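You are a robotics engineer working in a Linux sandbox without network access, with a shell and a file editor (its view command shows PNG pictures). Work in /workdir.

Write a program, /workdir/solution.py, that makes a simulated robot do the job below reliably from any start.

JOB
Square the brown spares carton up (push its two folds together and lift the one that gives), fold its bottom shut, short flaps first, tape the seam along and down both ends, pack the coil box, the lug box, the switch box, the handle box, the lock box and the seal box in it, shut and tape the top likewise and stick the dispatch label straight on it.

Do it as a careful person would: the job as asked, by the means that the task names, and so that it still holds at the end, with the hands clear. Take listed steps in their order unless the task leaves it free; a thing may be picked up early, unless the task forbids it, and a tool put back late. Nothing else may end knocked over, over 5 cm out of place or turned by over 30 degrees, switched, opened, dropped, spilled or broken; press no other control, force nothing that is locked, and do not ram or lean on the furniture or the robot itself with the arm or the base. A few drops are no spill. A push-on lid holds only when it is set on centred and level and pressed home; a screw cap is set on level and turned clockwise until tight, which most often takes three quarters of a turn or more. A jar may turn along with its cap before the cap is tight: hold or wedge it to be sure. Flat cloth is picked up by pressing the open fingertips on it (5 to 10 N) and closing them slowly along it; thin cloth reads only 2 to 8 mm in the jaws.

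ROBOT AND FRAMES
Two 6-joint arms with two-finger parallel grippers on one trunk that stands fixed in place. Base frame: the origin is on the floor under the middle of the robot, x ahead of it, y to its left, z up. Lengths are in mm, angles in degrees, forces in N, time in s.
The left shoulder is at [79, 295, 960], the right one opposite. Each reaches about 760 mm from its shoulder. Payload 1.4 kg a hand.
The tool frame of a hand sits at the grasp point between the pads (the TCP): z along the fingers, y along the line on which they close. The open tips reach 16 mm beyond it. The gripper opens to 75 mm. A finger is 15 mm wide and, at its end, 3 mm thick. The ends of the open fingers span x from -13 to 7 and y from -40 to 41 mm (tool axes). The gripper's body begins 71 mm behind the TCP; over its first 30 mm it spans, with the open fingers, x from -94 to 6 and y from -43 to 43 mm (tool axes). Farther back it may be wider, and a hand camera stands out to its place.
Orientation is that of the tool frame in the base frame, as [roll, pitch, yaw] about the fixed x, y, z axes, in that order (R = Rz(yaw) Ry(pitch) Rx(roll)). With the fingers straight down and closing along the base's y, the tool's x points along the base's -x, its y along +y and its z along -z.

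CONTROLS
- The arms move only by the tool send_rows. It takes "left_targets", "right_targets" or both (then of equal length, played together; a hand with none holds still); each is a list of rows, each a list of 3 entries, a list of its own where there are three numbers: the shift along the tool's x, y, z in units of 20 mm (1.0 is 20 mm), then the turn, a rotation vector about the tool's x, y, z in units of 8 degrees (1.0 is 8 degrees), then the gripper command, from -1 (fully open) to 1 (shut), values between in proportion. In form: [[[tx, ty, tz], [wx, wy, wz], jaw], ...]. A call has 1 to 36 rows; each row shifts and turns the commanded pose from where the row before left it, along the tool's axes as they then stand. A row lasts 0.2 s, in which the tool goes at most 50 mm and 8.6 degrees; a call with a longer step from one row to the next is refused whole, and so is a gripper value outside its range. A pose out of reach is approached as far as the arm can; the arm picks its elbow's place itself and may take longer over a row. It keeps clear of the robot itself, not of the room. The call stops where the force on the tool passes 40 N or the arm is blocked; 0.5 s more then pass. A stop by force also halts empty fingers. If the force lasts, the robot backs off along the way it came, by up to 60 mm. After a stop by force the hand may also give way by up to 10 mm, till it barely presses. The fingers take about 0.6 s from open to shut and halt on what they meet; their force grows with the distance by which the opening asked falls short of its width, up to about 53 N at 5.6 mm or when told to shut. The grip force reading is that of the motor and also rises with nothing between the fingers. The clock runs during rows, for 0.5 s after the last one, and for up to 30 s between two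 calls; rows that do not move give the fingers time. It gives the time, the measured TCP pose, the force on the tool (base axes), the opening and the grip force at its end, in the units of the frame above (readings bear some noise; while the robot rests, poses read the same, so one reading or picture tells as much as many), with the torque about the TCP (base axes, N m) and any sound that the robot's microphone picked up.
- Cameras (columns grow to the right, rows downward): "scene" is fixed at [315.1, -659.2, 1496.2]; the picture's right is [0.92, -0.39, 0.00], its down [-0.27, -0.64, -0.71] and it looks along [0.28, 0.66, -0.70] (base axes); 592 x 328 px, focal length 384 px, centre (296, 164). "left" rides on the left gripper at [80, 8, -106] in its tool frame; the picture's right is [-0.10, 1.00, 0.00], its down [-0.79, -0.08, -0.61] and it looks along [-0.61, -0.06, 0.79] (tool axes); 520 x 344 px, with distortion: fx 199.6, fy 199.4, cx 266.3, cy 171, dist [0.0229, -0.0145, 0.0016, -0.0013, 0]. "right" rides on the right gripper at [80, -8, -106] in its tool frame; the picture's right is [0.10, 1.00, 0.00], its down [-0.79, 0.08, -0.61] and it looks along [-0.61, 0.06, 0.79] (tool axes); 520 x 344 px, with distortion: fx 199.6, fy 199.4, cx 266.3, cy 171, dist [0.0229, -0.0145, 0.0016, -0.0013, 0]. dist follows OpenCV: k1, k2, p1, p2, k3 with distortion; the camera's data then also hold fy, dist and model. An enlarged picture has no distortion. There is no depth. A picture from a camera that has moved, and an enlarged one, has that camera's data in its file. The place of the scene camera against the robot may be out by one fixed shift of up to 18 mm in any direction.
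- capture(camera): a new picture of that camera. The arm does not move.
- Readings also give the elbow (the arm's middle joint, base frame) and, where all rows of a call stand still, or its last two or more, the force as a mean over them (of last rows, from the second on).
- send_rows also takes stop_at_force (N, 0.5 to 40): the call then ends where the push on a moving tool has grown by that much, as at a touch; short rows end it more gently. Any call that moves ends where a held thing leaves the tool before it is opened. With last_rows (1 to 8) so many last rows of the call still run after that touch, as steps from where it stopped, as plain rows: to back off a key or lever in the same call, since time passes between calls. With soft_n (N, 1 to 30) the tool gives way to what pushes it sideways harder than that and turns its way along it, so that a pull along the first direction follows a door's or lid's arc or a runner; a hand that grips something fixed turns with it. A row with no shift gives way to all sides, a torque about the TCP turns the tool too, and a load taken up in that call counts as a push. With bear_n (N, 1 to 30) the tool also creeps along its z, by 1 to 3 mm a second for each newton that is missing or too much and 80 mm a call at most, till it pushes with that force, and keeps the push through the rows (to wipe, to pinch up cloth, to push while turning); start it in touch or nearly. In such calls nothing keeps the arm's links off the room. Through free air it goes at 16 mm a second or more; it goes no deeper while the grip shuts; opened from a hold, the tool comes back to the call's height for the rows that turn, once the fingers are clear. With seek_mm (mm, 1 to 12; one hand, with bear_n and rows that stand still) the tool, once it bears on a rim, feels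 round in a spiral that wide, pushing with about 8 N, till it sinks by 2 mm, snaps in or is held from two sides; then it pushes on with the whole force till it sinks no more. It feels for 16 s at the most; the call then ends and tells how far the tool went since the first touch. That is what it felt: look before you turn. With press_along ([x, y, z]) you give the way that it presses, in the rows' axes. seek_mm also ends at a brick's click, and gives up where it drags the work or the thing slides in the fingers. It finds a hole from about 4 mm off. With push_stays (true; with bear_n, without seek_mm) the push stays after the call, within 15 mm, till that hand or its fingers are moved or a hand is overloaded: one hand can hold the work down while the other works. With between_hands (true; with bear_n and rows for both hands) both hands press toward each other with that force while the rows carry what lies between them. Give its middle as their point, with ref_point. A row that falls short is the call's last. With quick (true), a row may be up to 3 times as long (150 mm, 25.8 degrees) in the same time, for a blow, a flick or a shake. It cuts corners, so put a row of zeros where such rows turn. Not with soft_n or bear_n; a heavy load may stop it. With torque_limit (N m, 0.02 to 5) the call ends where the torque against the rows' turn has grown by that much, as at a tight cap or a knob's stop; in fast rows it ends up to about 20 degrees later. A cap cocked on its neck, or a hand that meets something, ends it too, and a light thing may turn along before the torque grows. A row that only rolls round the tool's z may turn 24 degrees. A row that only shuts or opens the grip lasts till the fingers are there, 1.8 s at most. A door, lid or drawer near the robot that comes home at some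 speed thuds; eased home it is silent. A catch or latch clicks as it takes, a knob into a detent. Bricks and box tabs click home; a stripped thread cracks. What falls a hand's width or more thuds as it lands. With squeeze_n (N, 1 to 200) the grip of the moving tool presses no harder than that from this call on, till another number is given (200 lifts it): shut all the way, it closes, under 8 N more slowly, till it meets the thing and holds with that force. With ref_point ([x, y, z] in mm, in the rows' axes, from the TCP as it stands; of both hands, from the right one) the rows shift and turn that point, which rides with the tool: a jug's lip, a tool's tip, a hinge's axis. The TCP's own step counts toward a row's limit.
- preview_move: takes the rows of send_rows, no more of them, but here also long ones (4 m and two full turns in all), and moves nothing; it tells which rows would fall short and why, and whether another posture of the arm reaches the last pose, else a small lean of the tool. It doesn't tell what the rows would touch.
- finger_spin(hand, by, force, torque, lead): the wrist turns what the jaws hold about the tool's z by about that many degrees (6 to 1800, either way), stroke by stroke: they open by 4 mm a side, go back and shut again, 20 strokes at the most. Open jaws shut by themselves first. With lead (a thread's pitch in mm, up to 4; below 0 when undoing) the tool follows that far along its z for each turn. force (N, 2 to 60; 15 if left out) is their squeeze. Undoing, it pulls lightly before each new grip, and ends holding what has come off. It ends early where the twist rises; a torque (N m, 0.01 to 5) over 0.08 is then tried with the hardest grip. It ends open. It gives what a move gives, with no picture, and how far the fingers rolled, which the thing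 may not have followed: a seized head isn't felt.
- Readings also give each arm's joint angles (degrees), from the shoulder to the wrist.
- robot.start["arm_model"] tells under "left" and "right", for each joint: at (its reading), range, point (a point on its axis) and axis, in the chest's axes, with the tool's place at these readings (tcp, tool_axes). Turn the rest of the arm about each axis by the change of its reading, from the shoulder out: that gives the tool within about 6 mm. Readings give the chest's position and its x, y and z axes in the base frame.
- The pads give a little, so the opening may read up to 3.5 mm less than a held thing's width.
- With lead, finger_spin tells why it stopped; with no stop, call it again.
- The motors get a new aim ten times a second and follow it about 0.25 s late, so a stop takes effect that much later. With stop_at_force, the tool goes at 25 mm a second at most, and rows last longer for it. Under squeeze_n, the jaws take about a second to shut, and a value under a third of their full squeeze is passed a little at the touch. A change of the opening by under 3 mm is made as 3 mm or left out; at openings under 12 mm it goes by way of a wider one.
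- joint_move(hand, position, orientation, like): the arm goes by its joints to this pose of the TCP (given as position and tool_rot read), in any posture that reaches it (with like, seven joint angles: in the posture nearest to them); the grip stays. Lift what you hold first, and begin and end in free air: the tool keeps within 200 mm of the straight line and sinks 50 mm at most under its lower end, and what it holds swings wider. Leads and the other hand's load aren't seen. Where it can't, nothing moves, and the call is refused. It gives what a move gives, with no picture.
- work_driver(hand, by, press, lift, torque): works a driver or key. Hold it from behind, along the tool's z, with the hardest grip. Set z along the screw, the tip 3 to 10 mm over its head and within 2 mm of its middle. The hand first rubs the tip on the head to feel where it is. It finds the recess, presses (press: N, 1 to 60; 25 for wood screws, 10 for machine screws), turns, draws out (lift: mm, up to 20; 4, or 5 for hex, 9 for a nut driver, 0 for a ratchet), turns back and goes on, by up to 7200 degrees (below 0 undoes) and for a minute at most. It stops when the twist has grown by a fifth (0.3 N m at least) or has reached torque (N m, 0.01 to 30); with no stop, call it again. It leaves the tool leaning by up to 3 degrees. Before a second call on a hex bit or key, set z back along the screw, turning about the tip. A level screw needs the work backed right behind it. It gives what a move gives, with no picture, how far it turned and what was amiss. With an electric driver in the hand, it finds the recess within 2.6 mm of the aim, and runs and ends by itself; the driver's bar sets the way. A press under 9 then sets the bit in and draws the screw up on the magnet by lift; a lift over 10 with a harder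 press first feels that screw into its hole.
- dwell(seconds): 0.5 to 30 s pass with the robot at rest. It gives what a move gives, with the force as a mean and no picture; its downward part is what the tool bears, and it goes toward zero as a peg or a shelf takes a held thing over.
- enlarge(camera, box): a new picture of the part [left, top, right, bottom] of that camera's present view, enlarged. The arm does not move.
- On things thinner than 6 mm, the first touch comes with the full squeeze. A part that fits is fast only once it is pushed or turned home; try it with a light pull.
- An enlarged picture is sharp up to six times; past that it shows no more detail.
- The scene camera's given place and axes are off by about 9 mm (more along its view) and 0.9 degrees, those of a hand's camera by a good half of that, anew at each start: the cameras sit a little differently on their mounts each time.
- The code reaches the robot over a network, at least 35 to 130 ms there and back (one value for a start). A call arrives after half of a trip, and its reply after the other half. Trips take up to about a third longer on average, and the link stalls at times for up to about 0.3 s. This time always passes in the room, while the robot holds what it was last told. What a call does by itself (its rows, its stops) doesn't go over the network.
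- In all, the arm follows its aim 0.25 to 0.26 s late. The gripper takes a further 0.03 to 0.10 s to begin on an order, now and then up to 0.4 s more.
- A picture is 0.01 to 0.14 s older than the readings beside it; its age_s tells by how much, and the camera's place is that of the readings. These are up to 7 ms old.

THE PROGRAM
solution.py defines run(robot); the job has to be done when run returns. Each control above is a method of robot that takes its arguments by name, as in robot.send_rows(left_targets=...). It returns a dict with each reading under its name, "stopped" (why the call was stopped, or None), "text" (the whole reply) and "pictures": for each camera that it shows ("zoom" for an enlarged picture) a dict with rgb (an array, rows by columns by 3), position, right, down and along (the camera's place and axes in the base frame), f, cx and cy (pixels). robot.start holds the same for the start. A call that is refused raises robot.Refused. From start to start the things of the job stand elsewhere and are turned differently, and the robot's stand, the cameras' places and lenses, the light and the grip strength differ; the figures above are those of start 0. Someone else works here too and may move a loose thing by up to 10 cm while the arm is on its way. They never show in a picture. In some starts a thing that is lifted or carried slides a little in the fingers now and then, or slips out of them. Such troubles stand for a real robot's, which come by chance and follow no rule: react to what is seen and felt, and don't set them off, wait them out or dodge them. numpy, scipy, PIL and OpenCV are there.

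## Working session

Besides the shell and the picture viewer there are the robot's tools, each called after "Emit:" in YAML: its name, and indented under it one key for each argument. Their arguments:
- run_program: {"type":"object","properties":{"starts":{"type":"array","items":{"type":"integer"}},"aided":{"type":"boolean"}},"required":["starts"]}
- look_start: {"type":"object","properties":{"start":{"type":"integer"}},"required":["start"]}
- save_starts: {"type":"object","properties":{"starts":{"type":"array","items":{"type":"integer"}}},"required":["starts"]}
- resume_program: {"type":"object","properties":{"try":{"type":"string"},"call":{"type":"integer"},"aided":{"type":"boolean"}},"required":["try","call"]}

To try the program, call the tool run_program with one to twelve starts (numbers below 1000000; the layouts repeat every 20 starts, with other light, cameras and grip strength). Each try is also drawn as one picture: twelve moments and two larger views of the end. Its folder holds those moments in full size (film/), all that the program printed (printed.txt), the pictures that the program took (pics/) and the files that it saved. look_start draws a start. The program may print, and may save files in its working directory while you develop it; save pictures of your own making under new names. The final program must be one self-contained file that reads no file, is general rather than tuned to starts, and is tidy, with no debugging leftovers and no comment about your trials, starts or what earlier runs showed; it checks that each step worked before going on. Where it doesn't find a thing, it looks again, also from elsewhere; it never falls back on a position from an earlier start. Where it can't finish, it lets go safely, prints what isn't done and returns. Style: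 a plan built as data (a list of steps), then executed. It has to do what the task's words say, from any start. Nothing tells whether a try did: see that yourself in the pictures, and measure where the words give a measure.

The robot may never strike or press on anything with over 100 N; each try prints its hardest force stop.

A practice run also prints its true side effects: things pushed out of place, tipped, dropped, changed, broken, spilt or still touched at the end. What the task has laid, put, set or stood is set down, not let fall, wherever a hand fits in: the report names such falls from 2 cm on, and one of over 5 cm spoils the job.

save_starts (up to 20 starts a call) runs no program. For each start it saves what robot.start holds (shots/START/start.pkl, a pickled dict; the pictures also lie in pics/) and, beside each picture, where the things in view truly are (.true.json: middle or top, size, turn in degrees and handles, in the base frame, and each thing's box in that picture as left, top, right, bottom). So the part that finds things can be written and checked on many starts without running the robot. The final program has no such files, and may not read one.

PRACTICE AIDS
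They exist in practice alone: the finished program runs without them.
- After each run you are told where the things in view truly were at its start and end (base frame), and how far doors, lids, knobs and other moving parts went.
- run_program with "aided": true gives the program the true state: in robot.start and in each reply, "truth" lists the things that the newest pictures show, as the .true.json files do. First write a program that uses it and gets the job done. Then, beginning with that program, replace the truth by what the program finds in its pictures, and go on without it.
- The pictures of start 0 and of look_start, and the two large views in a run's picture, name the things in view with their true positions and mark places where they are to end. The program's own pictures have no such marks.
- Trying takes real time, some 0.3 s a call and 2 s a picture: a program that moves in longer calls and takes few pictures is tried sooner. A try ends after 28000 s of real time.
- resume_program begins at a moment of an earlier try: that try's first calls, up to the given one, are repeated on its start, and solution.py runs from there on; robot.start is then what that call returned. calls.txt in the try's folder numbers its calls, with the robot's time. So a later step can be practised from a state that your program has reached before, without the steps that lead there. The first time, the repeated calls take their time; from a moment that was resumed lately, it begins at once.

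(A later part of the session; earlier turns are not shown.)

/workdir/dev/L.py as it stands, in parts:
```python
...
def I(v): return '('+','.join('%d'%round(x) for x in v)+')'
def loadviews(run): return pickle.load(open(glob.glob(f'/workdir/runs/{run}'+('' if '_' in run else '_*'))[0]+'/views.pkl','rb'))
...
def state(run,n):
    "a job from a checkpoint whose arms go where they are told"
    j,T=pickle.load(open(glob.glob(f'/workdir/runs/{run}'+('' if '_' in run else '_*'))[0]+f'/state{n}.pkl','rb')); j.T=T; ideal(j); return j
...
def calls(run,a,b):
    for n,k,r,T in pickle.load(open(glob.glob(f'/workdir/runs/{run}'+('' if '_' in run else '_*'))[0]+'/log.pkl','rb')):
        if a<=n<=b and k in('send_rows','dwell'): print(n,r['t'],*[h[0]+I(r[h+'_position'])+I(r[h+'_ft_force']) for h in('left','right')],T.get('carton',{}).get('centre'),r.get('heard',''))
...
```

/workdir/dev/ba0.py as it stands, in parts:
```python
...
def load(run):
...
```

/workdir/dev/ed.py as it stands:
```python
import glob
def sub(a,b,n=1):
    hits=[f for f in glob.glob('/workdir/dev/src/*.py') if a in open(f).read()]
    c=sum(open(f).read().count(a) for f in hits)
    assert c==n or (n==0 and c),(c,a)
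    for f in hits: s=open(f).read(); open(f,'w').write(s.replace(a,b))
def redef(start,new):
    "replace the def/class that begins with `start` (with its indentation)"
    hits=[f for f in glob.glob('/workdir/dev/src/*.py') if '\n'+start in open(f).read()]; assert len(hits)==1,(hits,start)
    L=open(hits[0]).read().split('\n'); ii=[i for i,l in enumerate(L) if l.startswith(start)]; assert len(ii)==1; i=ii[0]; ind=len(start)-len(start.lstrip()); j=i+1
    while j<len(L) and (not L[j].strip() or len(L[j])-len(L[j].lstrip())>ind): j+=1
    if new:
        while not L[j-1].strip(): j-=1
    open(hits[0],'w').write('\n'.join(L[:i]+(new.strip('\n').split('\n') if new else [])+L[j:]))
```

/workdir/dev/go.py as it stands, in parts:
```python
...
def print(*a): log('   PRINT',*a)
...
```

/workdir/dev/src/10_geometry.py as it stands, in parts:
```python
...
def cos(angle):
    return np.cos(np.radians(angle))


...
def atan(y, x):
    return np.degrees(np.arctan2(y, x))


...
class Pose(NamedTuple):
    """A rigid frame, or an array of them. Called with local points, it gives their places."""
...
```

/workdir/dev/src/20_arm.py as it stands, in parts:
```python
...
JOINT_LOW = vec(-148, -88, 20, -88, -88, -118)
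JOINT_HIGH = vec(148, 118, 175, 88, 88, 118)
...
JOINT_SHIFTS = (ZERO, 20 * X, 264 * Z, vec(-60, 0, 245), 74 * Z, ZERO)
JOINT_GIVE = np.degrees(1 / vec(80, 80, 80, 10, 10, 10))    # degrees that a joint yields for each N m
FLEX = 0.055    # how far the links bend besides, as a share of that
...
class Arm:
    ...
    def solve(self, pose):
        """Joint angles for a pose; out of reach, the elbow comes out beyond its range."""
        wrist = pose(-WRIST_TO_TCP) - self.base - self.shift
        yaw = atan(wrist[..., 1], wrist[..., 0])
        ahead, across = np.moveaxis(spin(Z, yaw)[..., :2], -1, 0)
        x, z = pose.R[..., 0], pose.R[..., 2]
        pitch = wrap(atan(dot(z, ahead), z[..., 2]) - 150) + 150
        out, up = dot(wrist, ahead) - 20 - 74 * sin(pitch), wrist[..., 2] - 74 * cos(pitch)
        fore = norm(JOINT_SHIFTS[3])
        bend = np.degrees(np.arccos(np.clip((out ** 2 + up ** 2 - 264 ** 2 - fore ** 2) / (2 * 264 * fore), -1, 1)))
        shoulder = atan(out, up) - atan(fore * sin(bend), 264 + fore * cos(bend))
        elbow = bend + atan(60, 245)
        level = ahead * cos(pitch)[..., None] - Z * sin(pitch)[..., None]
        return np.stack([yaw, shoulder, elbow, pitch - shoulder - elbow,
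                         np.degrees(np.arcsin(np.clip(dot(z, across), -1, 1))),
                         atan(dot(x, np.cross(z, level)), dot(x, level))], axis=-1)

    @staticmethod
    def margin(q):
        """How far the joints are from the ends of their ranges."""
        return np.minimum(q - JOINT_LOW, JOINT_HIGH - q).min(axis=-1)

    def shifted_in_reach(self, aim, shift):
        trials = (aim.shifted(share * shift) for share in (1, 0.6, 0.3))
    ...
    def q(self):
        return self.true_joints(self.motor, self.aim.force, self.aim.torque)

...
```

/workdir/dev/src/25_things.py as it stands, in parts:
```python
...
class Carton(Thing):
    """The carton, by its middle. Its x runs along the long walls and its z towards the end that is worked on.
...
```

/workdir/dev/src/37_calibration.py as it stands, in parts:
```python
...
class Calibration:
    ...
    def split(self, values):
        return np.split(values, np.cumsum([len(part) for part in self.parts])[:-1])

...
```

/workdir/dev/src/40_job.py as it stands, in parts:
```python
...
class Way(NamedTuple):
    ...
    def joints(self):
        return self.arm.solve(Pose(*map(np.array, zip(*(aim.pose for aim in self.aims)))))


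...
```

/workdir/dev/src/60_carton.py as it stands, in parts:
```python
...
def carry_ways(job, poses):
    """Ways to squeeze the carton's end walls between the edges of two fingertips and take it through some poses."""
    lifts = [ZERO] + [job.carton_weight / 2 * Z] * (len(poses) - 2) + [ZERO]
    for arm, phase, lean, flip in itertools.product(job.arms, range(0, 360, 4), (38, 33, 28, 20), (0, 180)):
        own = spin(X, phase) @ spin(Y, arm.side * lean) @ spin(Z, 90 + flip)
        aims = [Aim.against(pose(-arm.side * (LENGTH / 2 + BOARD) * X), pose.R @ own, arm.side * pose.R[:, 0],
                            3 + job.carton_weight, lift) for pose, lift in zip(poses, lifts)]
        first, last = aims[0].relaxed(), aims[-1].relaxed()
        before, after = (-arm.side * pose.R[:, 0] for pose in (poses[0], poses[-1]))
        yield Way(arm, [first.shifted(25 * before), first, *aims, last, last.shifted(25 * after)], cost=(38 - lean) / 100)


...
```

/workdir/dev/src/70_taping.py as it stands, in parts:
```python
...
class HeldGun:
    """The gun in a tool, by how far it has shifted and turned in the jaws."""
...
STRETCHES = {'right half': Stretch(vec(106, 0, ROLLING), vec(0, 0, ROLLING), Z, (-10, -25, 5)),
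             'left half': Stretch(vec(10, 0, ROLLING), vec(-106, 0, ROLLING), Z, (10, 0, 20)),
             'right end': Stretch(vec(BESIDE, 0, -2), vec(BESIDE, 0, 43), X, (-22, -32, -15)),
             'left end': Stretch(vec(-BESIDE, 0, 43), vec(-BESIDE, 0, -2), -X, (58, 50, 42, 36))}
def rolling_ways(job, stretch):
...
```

```bash
cd /workdir/dev; cat > y_.py <<'E'
from ed import *
sub("(38, 33, 28, 20), (0, 180)","(20, 28, 33, 38, 46, 55), (0, 180)")
sub("cost=(38 - lean) / 100)","cost=abs(38 - lean) / 100)")
E
python3 y_.py; export OMP_NUM_THREADS=1; (python3 feas.py 9 10 1 5 4 6 7 8 11 > /tmp/f1 2>&1 &) ; python3 feas.py 12 13 14 15 16 17 18 19 3; sleep 20; cat /tmp/f1
```

```text
12 op(427,-230) tu(447,-145) pa(437,-65) ta(437,-140) 12:0.27 31:0.27 co,lu,sw,ha,se  54s
13 op(370,-230) 12:0.27 22:0.30 31:0.27 lo,lu,co,lu,sw,ha  55s
14 tu(403,-145) pa(393,-65) 12:0.27 22:0.15 31:0.27 se,lo,lu,sw,co,lu,sw,ha,se  75s
15 tu(403,-145) pa(393,-65) 12:0.27 31:0.27 se,co,lo,co,lu,sw  54s
16 pa(389,-65) 12:0.27 31:0.27 lo,ha,lu,lu,sw,se  63s
17 pa(389,-65) 12:0.27 31:0.27 se,lo,co,co,lu,sw  57s
18 op(431,-230) tu(451,-145) pa(441,-65) ta(441,-140) 8:0.25 12:0.27 31:0.27 lo,co,se,ha,lu,co,lu,ha  59s
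19 op(375,-190) 12:0.27 31:0.27 se,lo,co,lu,sw,ha  61s
Still running in the background as job /tmp/bash_jobs.1000/8379a3056edb (pid 10910).
```

```bash
sleep 45; cat /tmp/f1; tail -1 /tmp/bash_jobs.1000/8379a3056edb/stdout; cd /workdir/dev; python3 b.py go
```

```text
9 op(323,-240) tu(343,-155) ta(418,-170) 12:0.27 31:0.06 33:0.22 se,lo,sw,co,lu,ha  60s
10 op(320,-250) tu(400,-155) pa(375,-65) 12:0.27 31:0.06 lo,sw,se,co,lu,sw,ha  66s
1 ta(408,-170) 12:0.27 27:0.20 31:0.27 33:0.21 se,lu,sw,lu  55s
5 pa(389,-65) ta(418,-150) 12:0.27 31:0.27 33:0.22 lo,se,lu,co,lu,sw,ha  57s
4 12:0.27 31:0.27 se,ha,co,lu,co,lu,sw  58s
6 op(419,-230) tu(439,-145) pa(429,-65) ta(429,-140) 12:0.27 31:0.27 se,co,lo,sw,lu,lu,co,lu,ha  68s
7 12:0.27 31:0.27 sw,co,lu  43s
8 12:0.27 31:0.27 co,lu,sw,ha  51s
11 op(380,-250) 12:0.27 31:0.27 sw,ha,co,lu  47s
3 12:0.27 20:0.02 31:0.27 co,lu,sw,ha  50s
smoke ok send_rows
```

Emit:
run_program:
  starts: [1,2,9,10]
  aided: true

```text
start 1: the program ran to its end; ended at 868 s after 456 calls; force stops 0; side effects: spares gun is still touched; picture: runs/071_start1/film.png
truly, at the start (base frame, mm): brown spares carton middle [473.0, -253.0, 742.0], turned -69.0 degrees; coil box middle [376.0, 134.0, 759.0], turned -79.0 degrees; brown spares carton inside top [432.0, -269.0, 818.0], turned -69.0 degrees; lug box middle [480.0, -70.0, 757.0], turned 107.0 degrees; switch box middle [493.0, 8.0, 755.0], turned 84.0 degrees; handle box middle [289.0, 201.0, 754.0], turned 7.0 degrees; lock box middle [527.0, 136.0, 753.0], turned -146.0 degrees; seal box middle [388.0, -55.0, 752.0], turned -110.0 degrees; dispatch label middle [644.0, -12.0, 815.0], turned -64.0 degrees; brown spares carton left bottom flap middle [381.0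, -251.0, 748.0], turned to 0.0 degrees (shut 90.0, open 0.0); brown spares carton front bottom flap middle [391.0, -286.0, 742.0], turned to 0.0 degrees (shut 90.0, open 0.0); brown spares carton left wall middle [460.0, -221.0, 748.0], turned to 2.0 degrees (shut 90.0, open 0.0); brown spares carton back bottom flap middle [445.0, -425.0, 751.0], turned to 0.0 degrees (shut 90.0, open 0.0); brown spares carton left top flap middle [540.0, -190.0, 748.0], turned to 0.0 degrees (shut 90.0, open 0.0); brown spares carton front top flap middle [556.0, -221.0, 742.0], turned to 0.0 degrees (shut 90.0, open 0.0); brown spares carton back wall middle [528.0, -393.0, 751.0], turned to 178.0 degrees (shut 90.0, open 0.0)
truly, at the end (base frame, mm): brown spares carton middle [404.0, -159.0, 742.0], turned -38.0 degrees; coil box middle [376.0, 134.0, 759.0], turned -79.0 degrees; lug box middle [474.0, 221.0, 757.0], turned 0.0 degrees; switch box middle [324.0, 297.0, 755.0], turned 140.0 degrees; handle box middle [289.0, 201.0, 754.0], turned 7.0 degrees; lock box middle [527.0, 136.0, 753.0], turned -146.0 degrees; seal box middle [375.0, 221.0, 752.0], turned 1.0 degrees; dispatch label middle [644.0, -12.0, 815.0], turned -64.0 degrees; blue tape gun middle [362.0, -531.0, 979.0], turned 61.0 degrees; brown spares carton back bottom flap middle [364.0, -222.0, 865.0], turned to 52.2 degrees (shut 90.0, open 0.0); brown spares carton left top flap middle [370.0, -26.0, 819.0], turned to 0.0 degrees (shut 90.0, open 0.0); brown spares carton right wall middle [496.0, -230.0, 819.0], turned to 87.4 degrees (shut 90.0, open 0.0); brown spares carton back wall middle [410.0, -163.0, 895.0], turned to 92.6 degrees (shut 90.0, open 0.0); brown spares carton front bottom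 flap middle [359.0, -218.0, 771.0], turned to 50.9 degrees (shut 90.0, open 0.0); brown spares carton back top flap middle [464.0, -93.0, 895.0], turned to 0.8 degrees (shut 90.0, open 0.0); brown spares carton left wall middle [318.0, -93.0, 819.0], turned to 87.4 degrees (shut 90.0, open 0.0)
truly, parts that move: brown spares carton left bottom flap turns from 90 (shut) to 0 (open) degrees: 0 at the start, 0 to 153.2 on the way, 91 at the end; brown spares carton front bottom flap turns from 90 (shut) to 0 (open) degrees: 0 at the start, 0 to 90.4 on the way, 50.9 at the end; brown spares carton left wall turns from 90 (shut) to 0 (open) degrees: 2 at the start, 2 to 103.2 on the way, 87.4 at the end; brown spares carton back bottom flap turns from 90 (shut) to 0 (open) degrees: 0 at the start, 0 to 90.3 on the way, 52.2 at the end; brown spares carton left top flap turns from 90 (shut) to 0 (open) degrees: 0 at the start, 0 to 0 on the way, 0 at the end; brown spares carton front top flap turns from 90 (shut) to 0 (open) degrees: 0 at the start, 0 to 1.7 on the way, 0.9 at the end; brown spares carton back wall turns from 90 (shut) to 0 (open) degrees: 178 at the start, 45 to 178 on the way, 92.6 at the end; brown spares carton back top flap turns from 90 (shut) to 0 (open) degrees: 0 at the start, 0 to 2.1 on the way, 0.8 at the end
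FAILED 11 tape the right half of the bottom

start 2: the program ran to its end; ended at 1820 s after 1137 calls; force stops 0; side effects: none; picture: runs/071_start2/film.png
truly, at the start (base frame, mm): brown spares carton middle [533.0, -142.0, 742.0], turned -89.0 degrees; coil box middle [425.0, 47.0, 759.0], turned -75.0 degrees; brown spares carton inside top [488.0, -142.0, 818.0], turned -89.0 degrees; lug box middle [541.0, 16.0, 757.0], turned 76.0 degrees; switch box middle [563.0, 116.0, 755.0], turned -78.0 degrees; handle box middle [483.0, 281.0, 754.0], turned -143.0 degrees; lock box middle [474.0, 166.0, 753.0], turned 32.0 degrees; seal box middle [580.0, 278.0, 752.0], turned -9.0 degrees; dispatch label middle [691.0, 117.0, 815.0], turned -68.0 degrees; brown spares carton left bottom flap middle [447.0, -108.0, 748.0], turned to 0.0 degrees (shut 90.0, open 0.0); brown spares carton front bottom flap middle [444.0, -143.0, 742.0], turned to 0.0 degrees (shut 90.0, open 0.0); brown spares carton back bottom flap middle [446.0, -293.0, 751.0], turned to 0.0 degrees (shut 90.0, open 0.0); brown spares carton left wall middle [532.0, -107.0, 748.0], turned to 2.0 degrees (shut 90.0, open 0.0); brown spares carton right bottom flap middle [450.0, -328.0, 744.0], turned to -0.0 degrees (shut 90.0, open 0.0); brown spares carton back wall middle [535.0, -292.0, 751.0], turned to 178.0 degrees (shut 90.0, open 0.0); brown spares carton right wall middle [535.0, -327.0, 744.0], turned to 2.0 degrees (shut 90.0, open 0.0)
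truly, at the end (base frame, mm): brown spares carton middle [473.0, -69.0, 792.0], turned -34.0 degrees; dispatch label middle [449.0, -109.0, 845.0], turned -124.0 degrees; brown spares carton back top flap middle [414.0, -168.0, 843.0], turned to 90.3 degrees (shut 90.0, open 0.0); brown spares carton left top flap middle [372.0, -93.0, 839.0], turned to 90.0 degrees (shut 90.0, open 0.0); brown spares carton back wall middle [393.0, -200.0, 792.0], turned to 92.3 degrees (shut 90.0, open 0.0); brown spares carton right top flap middle [493.0, -176.0, 839.0], turned to 90.0 degrees (shut 90.0, open 0.0); brown spares carton left wall middle [340.0, -73.0, 792.0], turned to 87.7 degrees (shut 90.0, open 0.0); brown spares carton front top flap middle [452.0, -101.0, 843.0], turned to 90.2 degrees (shut 90.0, open 0.0)
truly, parts that move: brown spares carton left bottom flap turns from 90 (shut) to 0 (open) degrees: 0 at the start, 0 to 154.9 on the way, 89.7 at the end; brown spares carton front bottom flap turns from 90 (shut) to 0 (open) degrees: 0 at the start, -1.5 to 90.4 on the way, 90 at the end; brown spares carton back bottom flap turns from 90 (shut) to 0 (open) degrees: 0 at the start, 0 to 90.3 on the way, 90 at the end; brown spares carton left wall turns from 90 (shut) to 0 (open) degrees: 2 at the start, 2 to 102 on the way, 87.7 at the end; brown spares carton right bottom flap turns from 90 (shut) to 0 (open) degrees: -0 at the start, -0 to 146.2 on the way, 89.7 at the end; brown spares carton back wall turns from 90 (shut) to 0 (open) degrees: 178 at the start, 45 to 178 on the way, 92.3 at the end; brown spares carton right wall turns from 90 (shut) to 0 (open) degrees: 2 at the start, 2 to 135 on the way, 87.7 at the end; brown spares carton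 left top flap turns from 90 (shut) to 0 (open) degrees: 0 at the start, 0 to 143.5 on the way, 90 at the end

start 9: the program ran to its end; ended at 254 s after 155 calls; force stops 1, the hardest at 40 N; side effects: none; picture: runs/071_start9/film.png
truly, at the start (base frame, mm): brown spares carton middle [477.0, -241.0, 742.0], turned -77.0 degrees; coil box middle [449.0, 150.0, 759.0], turned 6.0 degrees; brown spares carton inside top [434.0, -250.0, 818.0], turned -77.0 degrees; lug box middle [576.0, 98.0, 757.0], turned 117.0 degrees; switch box middle [470.0, -58.0, 755.0], turned 173.0 degrees; handle box middle [336.0, 131.0, 754.0], turned -73.0 degrees; lock box middle [420.0, 55.0, 753.0], turned -129.0 degrees; seal box middle [327.0, -99.0, 752.0], turned 79.0 degrees; dispatch label middle [563.0, -22.0, 815.0], turned -85.0 degrees; brown spares carton left bottom flap middle [387.0, -225.0, 748.0], turned to 0.0 degrees (shut 90.0, open 0.0); brown spares carton front bottom flap middle [391.0, -260.0, 742.0], turned to 0.0 degrees (shut 90.0, open 0.0); brown spares carton left wall middle [470.0, -206.0, 748.0], turned to 2.0 degrees (shut 90.0, open 0.0); brown spares carton back bottom flap middle [424.0, -406.0, 751.0], turned to 0.0 degrees (shut 90.0, open 0.0); brown spares carton back wall middle [510.0, -387.0, 751.0], turned to 178.0 degrees (shut 90.0, open 0.0); brown spares carton left top flap middle [553.0, -188.0, 748.0], turned to 0.0 degrees (shut 90.0, open 0.0); brown spares carton front top flap middle [564.0, -221.0, 742.0], turned to 0.0 degrees (shut 90.0, open 0.0)
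truly, at the end (base frame, mm): brown spares carton middle [330.0, -132.0, 742.0], turned -90.0 degrees; coil box middle [449.0, 150.0, 759.0], turned 6.0 degrees; brown spares carton inside top [286.0, -131.0, 818.0], turned -90.0 degrees; lug box middle [576.0, 98.0, 757.0], turned 117.0 degrees; switch box middle [545.0, 196.0, 755.0], turned 140.0 degrees; handle box middle [336.0, 131.0, 754.0], turned -73.0 degrees; lock box middle [372.0, 220.0, 753.0], turned -120.0 degrees; seal box middle [295.0, 201.0, 752.0], turned 180.0 degrees; dispatch label middle [563.0, -22.0, 815.0], turned -85.0 degrees; brown spares carton back bottom flap middle [240.0, -281.0, 751.0], turned to 0.3 degrees (shut 90.0, open 0.0); brown spares carton back wall middle [329.0, -281.0, 751.0], turned to 178.0 degrees (shut 90.0, open 0.0); brown spares carton back top flap middle [418.0, -282.0, 751.0], turned to 0.0 degrees (shut 90.0, open 0.0); brown spares carton front bottom flap middle [242.0, -131.0, 742.0], turned to 0.3 degrees (shut 90.0, open 0.0); brown spares carton left bottom flap middle [246.0, -96.0, 748.0], turned to -0.0 degrees (shut 90.0, open 0.0); brown spares carton left wall middle [331.0, -96.0, 748.0], turned to 2.0 degrees (shut 90.0, open 0.0); brown spares carton front top flap middle [419.0, -132.0, 742.0], turned to 0.1 degrees (shut 90.0, open 0.0)
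truly, parts that move: brown spares carton left bottom flap turns from 90 (shut) to 0 (open) degrees: 0 at the start, 0 to 0 on the way, -0 at the end; brown spares carton front bottom flap turns from 90 (shut) to 0 (open) degrees: 0 at the start, 0 to 0.4 on the way, 0.3 at the end; brown spares carton left wall turns from 90 (shut) to 0 (open) degrees: 2 at the start, 2 to 2 on the way, 2 at the end; brown spares carton back bottom flap turns from 90 (shut) to 0 (open) degrees: 0 at the start, 0 to 0.3 on the way, 0.3 at the end; brown spares carton back wall turns from 90 (shut) to 0 (open) degrees: 178 at the start, 178 to 178 on the way, 178 at the end; brown spares carton left top flap turns from 90 (shut) to 0 (open) degrees: 0 at the start, 0 to 0 on the way, 0 at the end; brown spares carton front top flap turns from 90 (shut) to 0 (open) degrees: 0 at the start, 0 to 0.1 on the way, 0.1 at the end; brown spares carton back top flap turns from 90 (shut) to 0 (open) degrees: 0 at the start, 0 to 0 on the way, 0 at the end
FAILED 2 slide the flat carton into reach

start 10: the program ran to its end; ended at 660 s after 373 calls; force stops 0; side effects: spares gun is still touched; picture: runs/071_start10/film.png
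truly, at the start (base frame, mm): brown spares carton middle [419.0, -220.0, 742.0], turned -73.0 degrees; coil box middle [455.0, 224.0, 759.0], turned -151.0 degrees; brown spares carton inside top [376.0, -233.0, 818.0], turned -73.0 degrees; lug box middle [335.0, 205.0, 757.0], turned 51.0 degrees; switch box middle [329.0, -35.0, 755.0], turned 64.0 degrees; handle box middle [565.0, 228.0, 754.0], turned 178.0 degrees; lock box middle [326.0, 67.0, 753.0], turned -156.0 degrees; seal box middle [410.0, -6.0, 752.0], turned 52.0 degrees; dispatch label middle [556.0, 57.0, 815.0], turned -76.0 degrees; brown spares carton left bottom flap middle [327.0, -211.0, 748.0], turned to 0.0 degrees (shut 90.0, open 0.0); brown spares carton front bottom flap middle [334.0, -246.0, 742.0], turned to 0.0 degrees (shut 90.0, open 0.0); brown spares carton left wall middle [409.0, -187.0, 748.0], turned to 2.0 degrees (shut 90.0, open 0.0); brown spares carton back bottom flap middle [377.0, -389.0, 751.0], turned to 0.0 degrees (shut 90.0, open 0.0); brown spares carton back wall middle [462.0, -364.0, 751.0], turned to 178.0 degrees (shut 90.0, open 0.0); brown spares carton left top flap middle [490.0, -162.0, 748.0], turned to 0.0 degrees (shut 90.0, open 0.0); brown spares carton front top flap middle [504.0, -195.0, 742.0], turned to 0.0 degrees (shut 90.0, open 0.0)
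truly, at the end (base frame, mm): brown spares carton middle [397.0, -215.0, 866.0], turned -32.0 degrees; coil box middle [455.0, 224.0, 759.0], turned -151.0 degrees; brown spares carton inside top [437.0, -149.0, 911.0], turned -32.0 degrees; lug box middle [335.0, 205.0, 757.0], turned 51.0 degrees; switch box middle [427.0, 124.0, 755.0], turned 140.0 degrees; handle box middle [565.0, 228.0, 754.0], turned 178.0 degrees; lock box middle [328.0, 97.0, 753.0], turned 180.0 degrees; seal box middle [301.0, 294.0, 752.0], turned 19.0 degrees; dispatch label middle [556.0, 57.0, 815.0], turned -76.0 degrees; blue tape gun middle [389.0, -539.0, 966.0], turned -14.0 degrees; brown spares carton front bottom flap middle [417.0, -182.0, 917.0], turned to 90.4 degrees (shut 90.0, open 0.0); brown spares carton left wall middle [345.0, -92.0, 866.0], turned to 87.4 degrees (shut 90.0, open 0.0); brown spares carton left bottom flap middle [377.0, -113.0, 910.0], turned to 95.5 degrees (shut 90.0, open 0.0); brown spares carton right bottom flap middle [504.0, -189.0, 912.0], turned to 91.1 degrees (shut 90.0, open 0.0); brown spares carton right wall middle [535.0, -210.0, 866.0], turned to 87.4 degrees (shut 90.0, open 0.0); brown spares carton back bottom flap middle [463.0, -120.0, 917.0], turned to 90.3 degrees (shut 90.0, open 0.0)
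truly, parts that move: brown spares carton left bottom flap turns from 90 (shut) to 0 (open) degrees: 0 at the start, 0 to 157.2 on the way, 95.5 at the end; brown spares carton front bottom flap turns from 90 (shut) to 0 (open) degrees: 0 at the start, 0 to 90.5 on the way, 90.4 at the end; brown spares carton left wall turns from 90 (shut) to 0 (open) degrees: 2 at the start, 2 to 100.7 on the way, 87.4 at the end; brown spares carton back bottom flap turns from 90 (shut) to 0 (open) degrees: 0 at the start, 0 to 90.3 on the way, 90.3 at the end; brown spares carton back wall turns from 90 (shut) to 0 (open) degrees: 178 at the start, 45 to 178 on the way, 92.6 at the end; brown spares carton left top flap turns from 90 (shut) to 0 (open) degrees: 0 at the start, 0 to 0 on the way, 0 at the end; brown spares carton front top flap turns from 90 (shut) to 0 (open) degrees: 0 at the start, 0 to 2 on the way, 1.9 at the end; brown spares carton back top flap turns from 90 (shut) to 0 (open) degrees: 0 at the start, -0.1 to 1.5 on the way, -0.1 at the end
FAILED 13 tape the right end of the bottom
```

```bash
cd /workdir/dev; ./sm 071
```

```text
# 071_start1
== 1 make room  #38
  !! 50 93.5 {'stopped': 'stopped in row 4 (left hand): the held thing left the tool; the commanded pose is now the measured one'}
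   EXC act Trouble('stopped in row 4 (left hand): the held thing left the tool; the commanded pose is now the measured one') #50 ['make_room', 'move_box', 'pick_box', 'move', 'send']
   seen (505,-326,-68) corner 2 lying (0,0,0,0) | true lw=2 c(473,-253,742) -69 0
   NOT OK
== 1 make room AGAIN 1 #57
== 11 tape the right half of the bottom  #279
   EXC act Trouble('a place is out of reach of the right hand') #288 ['tape', 'move', '<genexpr>', 'command_for']
   seen (337,-294,-36) corner 85  (90,90,90,90) | true bb=52 rb=88 rw=88 c(307,-324,742) -39 0
   NOT OK
== 11 tape the right half of the bottom AGAIN 1 #333
   seen (415,-139,-35) corner 87  (90,90,90,90) | true bb=52 fb=51 lw=88 c(395,-177,742) -39 0
   NOT OK
== 11 tape the right half of the bottom AGAIN 2 #413
   seen (432,-120,-36) corner 82  (90,90,90,90) | true bb=52 fb=50 lw=87 c(404,-159,742) -38 0
   NOT OK
FAILED
# 071_start10
== 13 tape the right end of the bottom  #346
   NO WAY l  cost0.38 margin(37,46,54,54,54,54) q4 =99 table=210 own(121,86,46,46,46,46) sep=231
   NO WAY r  cost0.00 margin(-6,18,18,-6,-6,-6) q3 =99 table=224 own(125,115,115,137,137,135) sep=458
   EXC act Trouble('there is no way to tape the right end') #346 ['tape', 'needed']
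   seen (424,-146,-32) corner 88  (90,90,90,90) | true bb=90 fb=90 lb=95 lw=87 rb=91 c(397,-215,866) -32 90
   NOT OK
== 13 tape the right end of the bottom AGAIN 1 #355
   NO WAY l  cost0.38 margin(37,46,54,54,54,54) q4 =99 table=210 own(121,86,46,46,46,46) sep=230
   NO WAY r  cost0.00 margin(-6,19,19,-6,-6,-6) q3 =99 table=224 own(126,115,115,137,137,136) sep=458
   EXC act Trouble('there is no way to tape the right end') #355 ['tape', 'needed']
   seen (424,-146,-32) corner 88  (90,90,90,90) | true bb=90 fb=90 lb=95 lw=87 rb=91 c(397,-215,866) -32 90
   NOT OK
== 13 tape the right end of the bottom AGAIN 2 #364
   NO WAY l  cost0.38 margin(37,46,54,54,54,54) q4 =99 table=210 own(121,86,46,46,46,46) sep=230
   NO WAY r  cost0.00 margin(-6,18,18,-6,-6,-6) q3 =99 table=224 own(125,115,115,137,137,135) sep=458
   EXC act Trouble('there is no way to tape the right end') #364 ['tape', 'needed']
   seen (424,-146,-32) corner 88  (90,90,90,90) | true bb=90 fb=90 lb=95 lw=87 rb=91 c(397,-215,866) -32 90
   NOT OK
FAILED
# 071_start2
== 1 make room  #38
   EXC act Trouble('the jaws missed the lug box') #71 ['make_room', 'move_box', 'pick_box']
   seen (528,-220,-90) corner 2 lying (0,0,0,0) | true  c(533,-142,742) -89 0
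   NOT OK
== 1 make room AGAIN 1 #77
== 32 tape the right end of the top  #930
   seen (428,-138,-34) corner 94  (90,90,90,90) | true bt=90 ft=90 lt=90 lw=87 rt=90 c(473,-69,792) -34 90
   NOT OK
== 32 tape the right end of the top AGAIN 1 #956
== 38 rub it down  #1086
FINISHED real 2493 s
# 071_start9
== 2 slide the flat carton into reach  #106
  !! 113 193.2 {'stopped': 'stopped in row 20 (left hand): the force on the tool passed its limit at 40 N (the readings are from after the stop); the commanded pose is now the measured one'}
   EXC act Trouble('stopped in row 20 (left hand): the force on the tool passed its limit at 40 N (the readings are from after the stop); the commanded pose is n #113 ['slide_flat', 'follow'
   seen (470,-313,-81) corner 2 lying (0,0,0,0) | true lw=2 c(465,-239,742) -81 0
   NOT OK
== 2 slide the flat carton into reach AGAIN 1 #119
   seen (405,-299,-108) corner 2 lying (0,0,0,0) | true lw=2 c(434,-227,742) -108 0
   NOT OK
== 2 slide the flat carton into reach AGAIN 2 #137
  !! 146 245.3 {'left hand out of reach, approached as far as the arm can': "row 27 (row 27: the arm would meet the robot's body; short by 5.0 mm and 1.0 degrees)"}
   EXC act Trouble('left hand out of reach, approached as far as the arm can') #146 ['slide_flat', 'follow', 'move', 'send']
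   seen (325,-208,-90) corner 2 lying (0,0,0,0) | true lw=2 c(330,-132,742) -90 0
   NOT OK
FAILED
```

View /workdir/runs/071_start2/film.png

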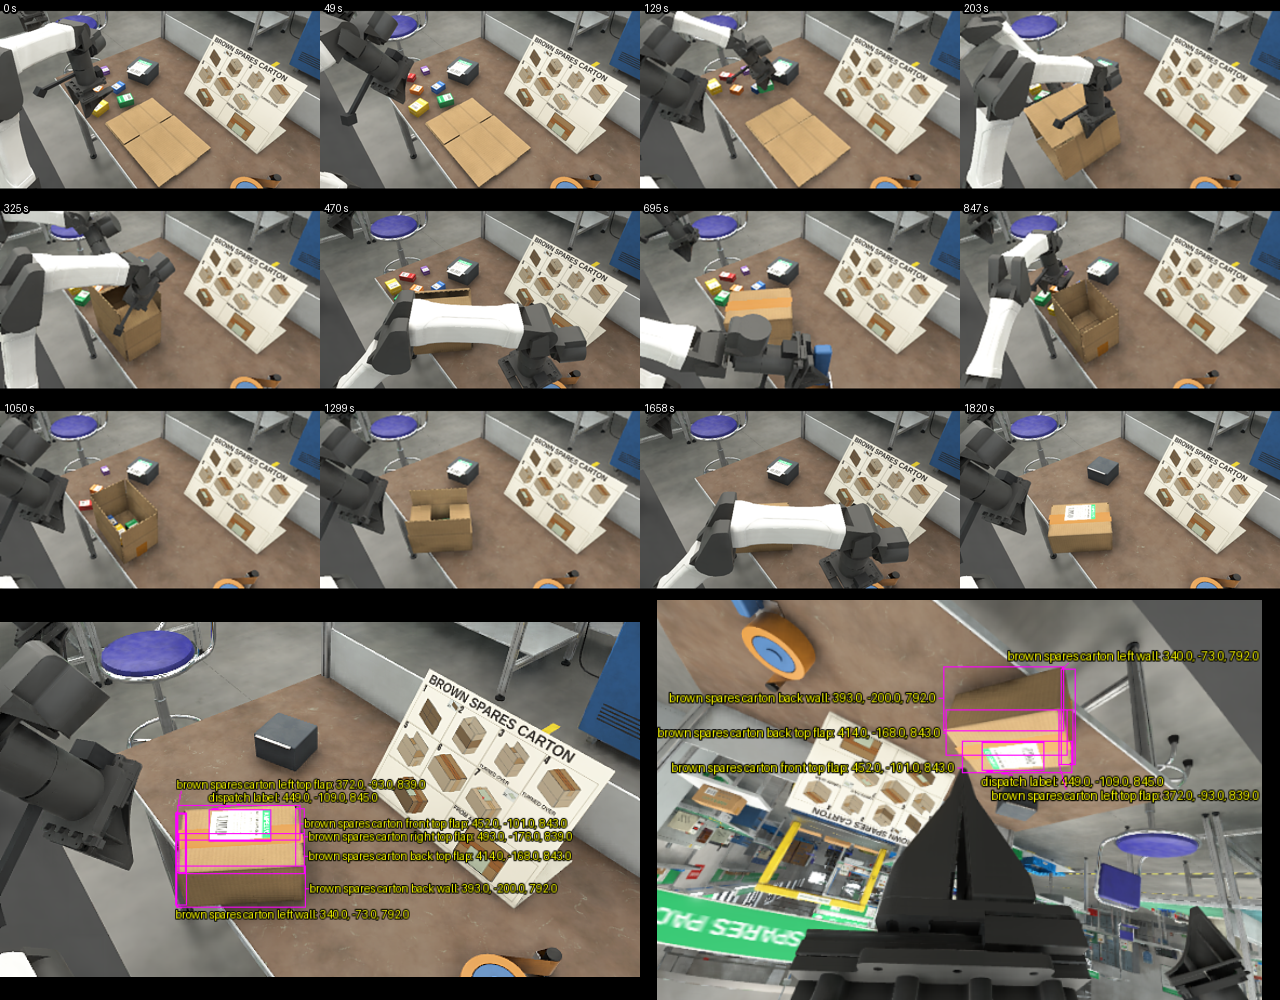

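```bash
cd /workdir/dev; grep -A14 '^== 10' ../runs/071_start1/log.txt | cut -c1-200; python3 -c "
from L import *
calls('071_start1',280,296)
V,T,j=loadviews('071_start1'); print(j.held_gun.x,j.held_gun.z,j.held_gun.roll,j.held_gun.pitch)
V,T,j=loadviews('071_start10'); print(j.held_gun.x,j.held_gun.z,j.held_gun.roll,j.held_gun.pitch)
for r in ('071_start10','071_start2'):
  for f in sorted(glob.glob('/workdir/runs/%s/state*.pkl'%r),key=lambda f:int(f.split('state')[-1][:-4])):
    j,_=pickle.load(open(f,'rb'))
    if j.held_gun and j.right.load.weight: print(r,j.step,I((j.held_gun.x,j.held_gun.z,j.held_gun.roll,j.held_gun.pitch)))
calls('071_start9',107,118)
"
```

```text
== 10 fetch the tape gun  #244
   seen (405,-172,-32) corner 90  (54,93,54,95) | true bb=53 fb=53 lb=92 lw=87 rb=89 c(358,-234,866) -32 90
CHECKPOINT 279  t 538.0
== 11 tape the right half of the bottom  #279
   EXC act Trouble('a place is out of reach of the right hand') #288 ['tape', 'move', '<genexpr>', 'command_for']
   PRINT Trouble: a place is out of reach of the right hand
   tint 0 (0,2,-2,-1,-1,-2,0,-3,-3,-2,-2)
   tint 0 (0,0,0,0,0,0,0,0,0,0,0)
   tint 1 (-9,44,46,43,42,43,44,24,9,0,0)
   tint 2 (-1,-1,-1,-2,0,-2,0,-1,-2,0,0)
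   seen (337,-294,-36) corner 85  (90,90,90,90) | true bb=52 rb=88 rw=88 c(307,-324,742) -39 0
   NOT OK
== 11 tape the right half of the bottom AGAIN 1 #333
   tint 0 (-1,-2,-4,-5,-4,-4,-4,0,0,0,0)
   tint 0 (-25,-23,-38,-7,0,0,-3,-3,0,-1,-1)
280 541.0 l(350,-129,1004)(1,-1,0) r(383,-522,1027)(0,0,-4) [358.0, -234.0, 866.0] 
281 541.8 l(350,-130,1003)(1,-2,1) r(383,-522,1027)(0,-1,-3) [358.0, -234.0, 866.0] 
282 548.2 l(346,-126,928)(-2,1,21) r(383,-522,1027)(1,0,-4) [357.0, -235.0, 866.0] 
283 552.5 l(346,-126,929)(-2,1,19) r(541,-261,1134)(-3,1,-6) [357.0, -235.0, 866.0] 
284 553.3 l(346,-126,929)(-2,1,20) r(544,-259,1138)(0,0,-3) [357.0, -235.0, 866.0] 
285 554.1 l(346,-126,929)(-1,1,21) r(544,-259,1138)(0,-1,-3) [357.0, -235.0, 866.0] 
286 554.9 l(346,-126,929)(-1,1,21) r(543,-259,1137)(1,0,-3) [357.0, -235.0, 866.0] 
289 559.8 l(331,-118,990)(0,0,0) r(543,-259,1137)(0,-1,-3) [357.0, -235.0, 866.0] 
290 563.1 l(288,215,1076)(0,-1,0) r(543,-259,1137)(1,1,-3) [357.0, -235.0, 866.0] 
291 569.4 l(288,216,1076)(0,0,0) r(383,-522,1030)(0,1,-3) [307.0, -324.0, 742.0] 
1.875 7.5 -0.125 -0.25
6.9375 -0.1875 -0.125 2.125
071_start10 11 (0,0,0,0)
071_start10 12 (-2,3,0,0)
071_start10 13 (7,0,0,2)
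071_start2 11 (0,0,0,0)
071_start2 12 (2,10,-3,-1)
071_start2 13 (1,9,-2,0)
071_start2 14 (2,9,-1,0)
071_start2 15 (0,11,-4,2)
071_start2 30 (0,0,0,0)
071_start2 31 (2,5,-1,1)
071_start2 32 (1,5,0,1)
071_start2 33 (2,6,-1,1)
071_start2 34 (1,0,-2,1)
110 184.1 l(488,-140,821)(-1,1,0) r(223,-300,1101)(0,1,1) [477.0, -241.0, 742.0] 
111 187.8 l(488,-140,821)(0,1,-1) r(560,-418,820)(-3,2,0) [477.0, -241.0, 742.0] 
112 188.6 l(490,-143,818)(-1,1,0) r(560,-421,818)(-2,1,0) [477.0, -241.0, 742.0] 
113 193.2 l(454,-119,763)(0,0,0) r(515,-408,779)(0,0,1) [465.0, -239.0, 742.0] 
114 195.4 l(435,-101,817)(1,-1,0) r(499,-403,834)(-2,0,-1) [465.0, -239.0, 742.0] 
115 198.4 l(297,212,1087)(1,0,1) r(500,-403,835)(0,1,0) [465.0, -239.0, 742.0] 
116 201.7 l(297,212,1087)(0,-1,1) r(230,-302,1106)(0,-2,0) [465.0, -239.0, 742.0] 
```

```bash
cd /workdir/dev; cat > y_.py <<'E'
from ed import *
redef("    def margin(q):",'''    def margin(q):
        """How far the joints are from the ends of their ranges; a nearly straight elbow counts by the reach left."""
        reach_left = 516 * (cos(3.1) - cos((q[..., 2] - STRAIGHT) / 2))
        return np.minimum(np.minimum(q - JOINT_LOW, JOINT_HIGH - q).min(axis=-1), 1.5 + 0.6 * reach_left)
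''')
sub("elbow = bend + atan(60, 245)","elbow = bend + STRAIGHT")
sub("JOINT_GIVE = np","STRAIGHT = atan(60, 245)    # the elbow's angle at full stretch\nJOINT_GIVE = np")
E
python3 y_.py; cat fmap.py; cat > x_.py <<'E'
from L import *
import L
L.WHY=0
j=state('071_start10',346); j.things={}
for lower in (0,90):
  for name,s in STRETCHES.items():
    print('lower',lower,name)
    leans={'right half':(-40,-25,-10,5,15,25,35),'left half':(-10,0,10,20,30,40),'right end':(-40,-32,-22,-15,-8,0),'left end':(30,36,42,50,58,66)}[name]
    for x,y,yaw in ((428,-140,-34),(408,-170,-34),(408,-140,-34),(428,-150,-41)):
        j.things['carton']=Carton(x,y,yaw,90,False,lower,90,90,90,90); j.held_gun=HeldGun(Pose(),2,5)
        print('  ',x,y,yaw,*['%d:%d(q%d)'%(w.note,w.arm.margin(q).min(),np.minimum(q-JOINT_LOW-(0,0,12,0,0,0),JOINT_HIGH-q).min(0).argmin()+1) for w in rolling_ways(j,s._replace(leans=leans)) for q in [w.joints()]])
E
python3 x_.py
```

```text
from feas import *
import copy as C
L.log=lambda *a:0
def snap(j):
    d=[(o,k,o.__dict__.pop(k)) for o in (j,j.rig) for k in ('send','wait','grip','opening','look') if k in o.__dict__]; s=pickle.dumps(j)
    for o,k,v in d: o.__dict__[k]=v
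    return s
if sys.argv[1]=='snap':
    j=mkjob(17); S={}
    for k in range(1,len(PLAN)): S[k]=snap(j); r=whole(j,k,k+1); assert 'FAIL' not in r,r
    pickle.dump(S,open('cache/snaps.pkl','wb')); sys.exit()
S=pickle.load(open('cache/snaps.pkl','rb'))
Rig.route=lambda s,a,g,b:[g]
Rig.move=lambda s,paths,*a,**k:[setattr(a,'aim',p[-1]) for a,p in paths.items()]
XS=eval(os.environ.get('XS','(350,375,400,425,450)')); YS=eval(os.environ.get('YS','(-115,-145,-175,-205,-235)'))
for k in map(int,sys.argv[1:]):
    rows=[]
    for x in XS:
        row=''
        for y in YS:
            j=pickle.loads(S[k]); ideal(j); ideal_boxes(j); t=j.stations['taping']; d=vec(x-t.x,y-t.y); j.edge=x-90
            j.things={n:t.moved_to(t.x+d[0],t.y+d[1],float(os.environ.get('YAW',t.yaw))) for n,t in j.things.items() if n=='carton'}
            if PLAN[k].act is pack:
                n=PLAN[k].args[0]; j.things[n]=Cuboid(*((400,-480,-20) if SLOTS[n].hand=='right' else (480,300,0)),BOXES[n][1]); j.things[n]=replace(j.things[n],yaw=j.things[n].yaw+90); L.move_box=lambda *a:0
            r=whole(j,k,k+1); row+='-' if 'FAIL' in r else str(min(9,int(10*E.get(k,1))))
        rows.append(row)
    print('%2d'%k,*rows,PLAN[k].name,flush=True)
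lower 0 right half
   428 -140 -34 -40:-6(q3) -25:-3(q3) -10:24(q5) 5:32(q5) 15:38(q5) 25:45(q5) 35:42(q3)
   408 -170 -34 -40:-6(q3) -25:0(q3) -10:21(q5) 5:28(q5) 15:34(q5) 25:40(q5) 35:39(q3)
   408 -140 -34 -40:-6(q3) -25:10(q3) -10:25(q5) 5:32(q5) 15:39(q5) 25:46(q5) 35:40(q3)
   428 -150 -41 -40:2(q3) -25:17(q3) -10:28(q5) 5:37(q5) 15:44(q5) 25:50(q3) 35:43(q3)
lower 0 left half
   428 -140 -34 -10:31(q5) 0:37(q5) 10:45(q5) 20:48(q3) 30:43(q3) 40:38(q3)
   408 -170 -34 -10:26(q5) 0:32(q5) 10:40(q5) 20:45(q3) 30:40(q3) 40:35(q3)
   408 -140 -34 -10:31(q5) 0:37(q5) 10:46(q5) 20:46(q3) 30:42(q3) 40:37(q3)
   428 -150 -41 -10:36(q5) 0:43(q5) 10:52(q3) 20:49(q3) 30:45(q3) 40:39(q3)
lower 0 right end
   428 -140 -34 -40:-6(q3) -32:-6(q3) -22:-6(q3) -15:9(q3) -8:23(q5) 0:27(q5)
   408 -170 -34 -40:-6(q3) -32:-6(q3) -22:-6(q3) -15:11(q3) -8:21(q5) 0:24(q5)
   408 -140 -34 -40:-6(q3) -32:-6(q3) -22:6(q3) -15:19(q5) -8:23(q5) 0:27(q5)
   428 -150 -41 -40:-6(q3) -32:-6(q3) -22:14(q3) -15:24(q5) -8:27(q5) 0:31(q5)
lower 0 left end
   428 -140 -34 30:28(q3) 36:26(q3) 42:24(q3) 50:21(q3) 58:19(q3) 66:18(q3)
   408 -170 -34 30:25(q3) 36:22(q3) 42:20(q3) 50:17(q3) 58:14(q3) 66:12(q3)
   408 -140 -34 30:28(q3) 36:26(q3) 42:24(q3) 50:21(q3) 58:20(q3) 66:19(q3)
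   428 -150 -41 30:32(q3) 36:30(q3) 42:29(q3) 50:27(q3) 58:26(q3) 66:26(q3)
lower 90 right half
   428 -140 -34 -40:-6(q3) -25:19(q5) -10:25(q5) 5:32(q5) 15:38(q5) 25:34(q3) 35:27(q3)
   408 -170 -34 -40:-6(q3) -25:16(q5) -10:21(q5) 5:28(q5) 15:34(q5) 25:30(q3) 35:22(q3)
   408 -140 -34 -40:10(q3) -25:18(q5) -10:25(q5) 5:32(q5) 15:39(q5) 25:31(q3) 35:24(q3)
   428 -150 -41 -40:15(q5) -25:21(q5) -10:28(q5) 5:37(q5) 15:40(q3) 25:33(q3) 35:27(q3)
lower 90 left half
   428 -140 -34 -10:31(q5) 0:37(q5) 10:35(q3) 20:31(q3) 30:27(q3) 40:22(q3)
   408 -170 -34 -10:26(q5) 0:32(q5) 10:31(q3) 20:27(q3) 30:23(q3) 40:18(q3)
   408 -140 -34 -10:31(q5) 0:36(q3) 10:33(q3) 20:29(q3) 30:25(q3) 40:21(q3)
   428 -150 -41 -10:36(q5) 0:37(q3) 10:35(q3) 20:32(q3) 30:29(q3) 40:24(q3)
lower 90 right end
   428 -140 -34 -40:-6(q3) -32:-6(q3) -22:14(q3) -15:21(q5) -8:24(q5) 0:27(q5)
   408 -170 -34 -40:-6(q3) -32:-6(q3) -22:16(q5) -15:18(q5) -8:21(q5) 0:24(q5)
   408 -140 -34 -40:-6(q3) -32:5(q3) -22:18(q5) -15:21(q5) -8:23(q5) 0:27(q5)
   428 -150 -41 -40:2(q3) -32:15(q3) -22:21(q5) -15:24(q5) -8:27(q5) 0:31(q5)
lower 90 left end
   428 -140 -34 30:14(q3) 36:13(q3) 42:12(q3) 50:12(q3) 58:13(q3) 66:2(q4)
   408 -170 -34 30:9(q3) 36:7(q3) 42:6(q3) 50:5(q3) 58:6(q3) 66:0(q4)
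   408 -140 -34 30:13(q3) 36:12(q3) 42:11(q3) 50:12(q3) 58:13(q3) 66:4(q4)
   428 -150 -41 30:18(q3) 36:18(q3) 42:18(q3) 50:19(q3) 58:20(q4) 66:9(q4)
```

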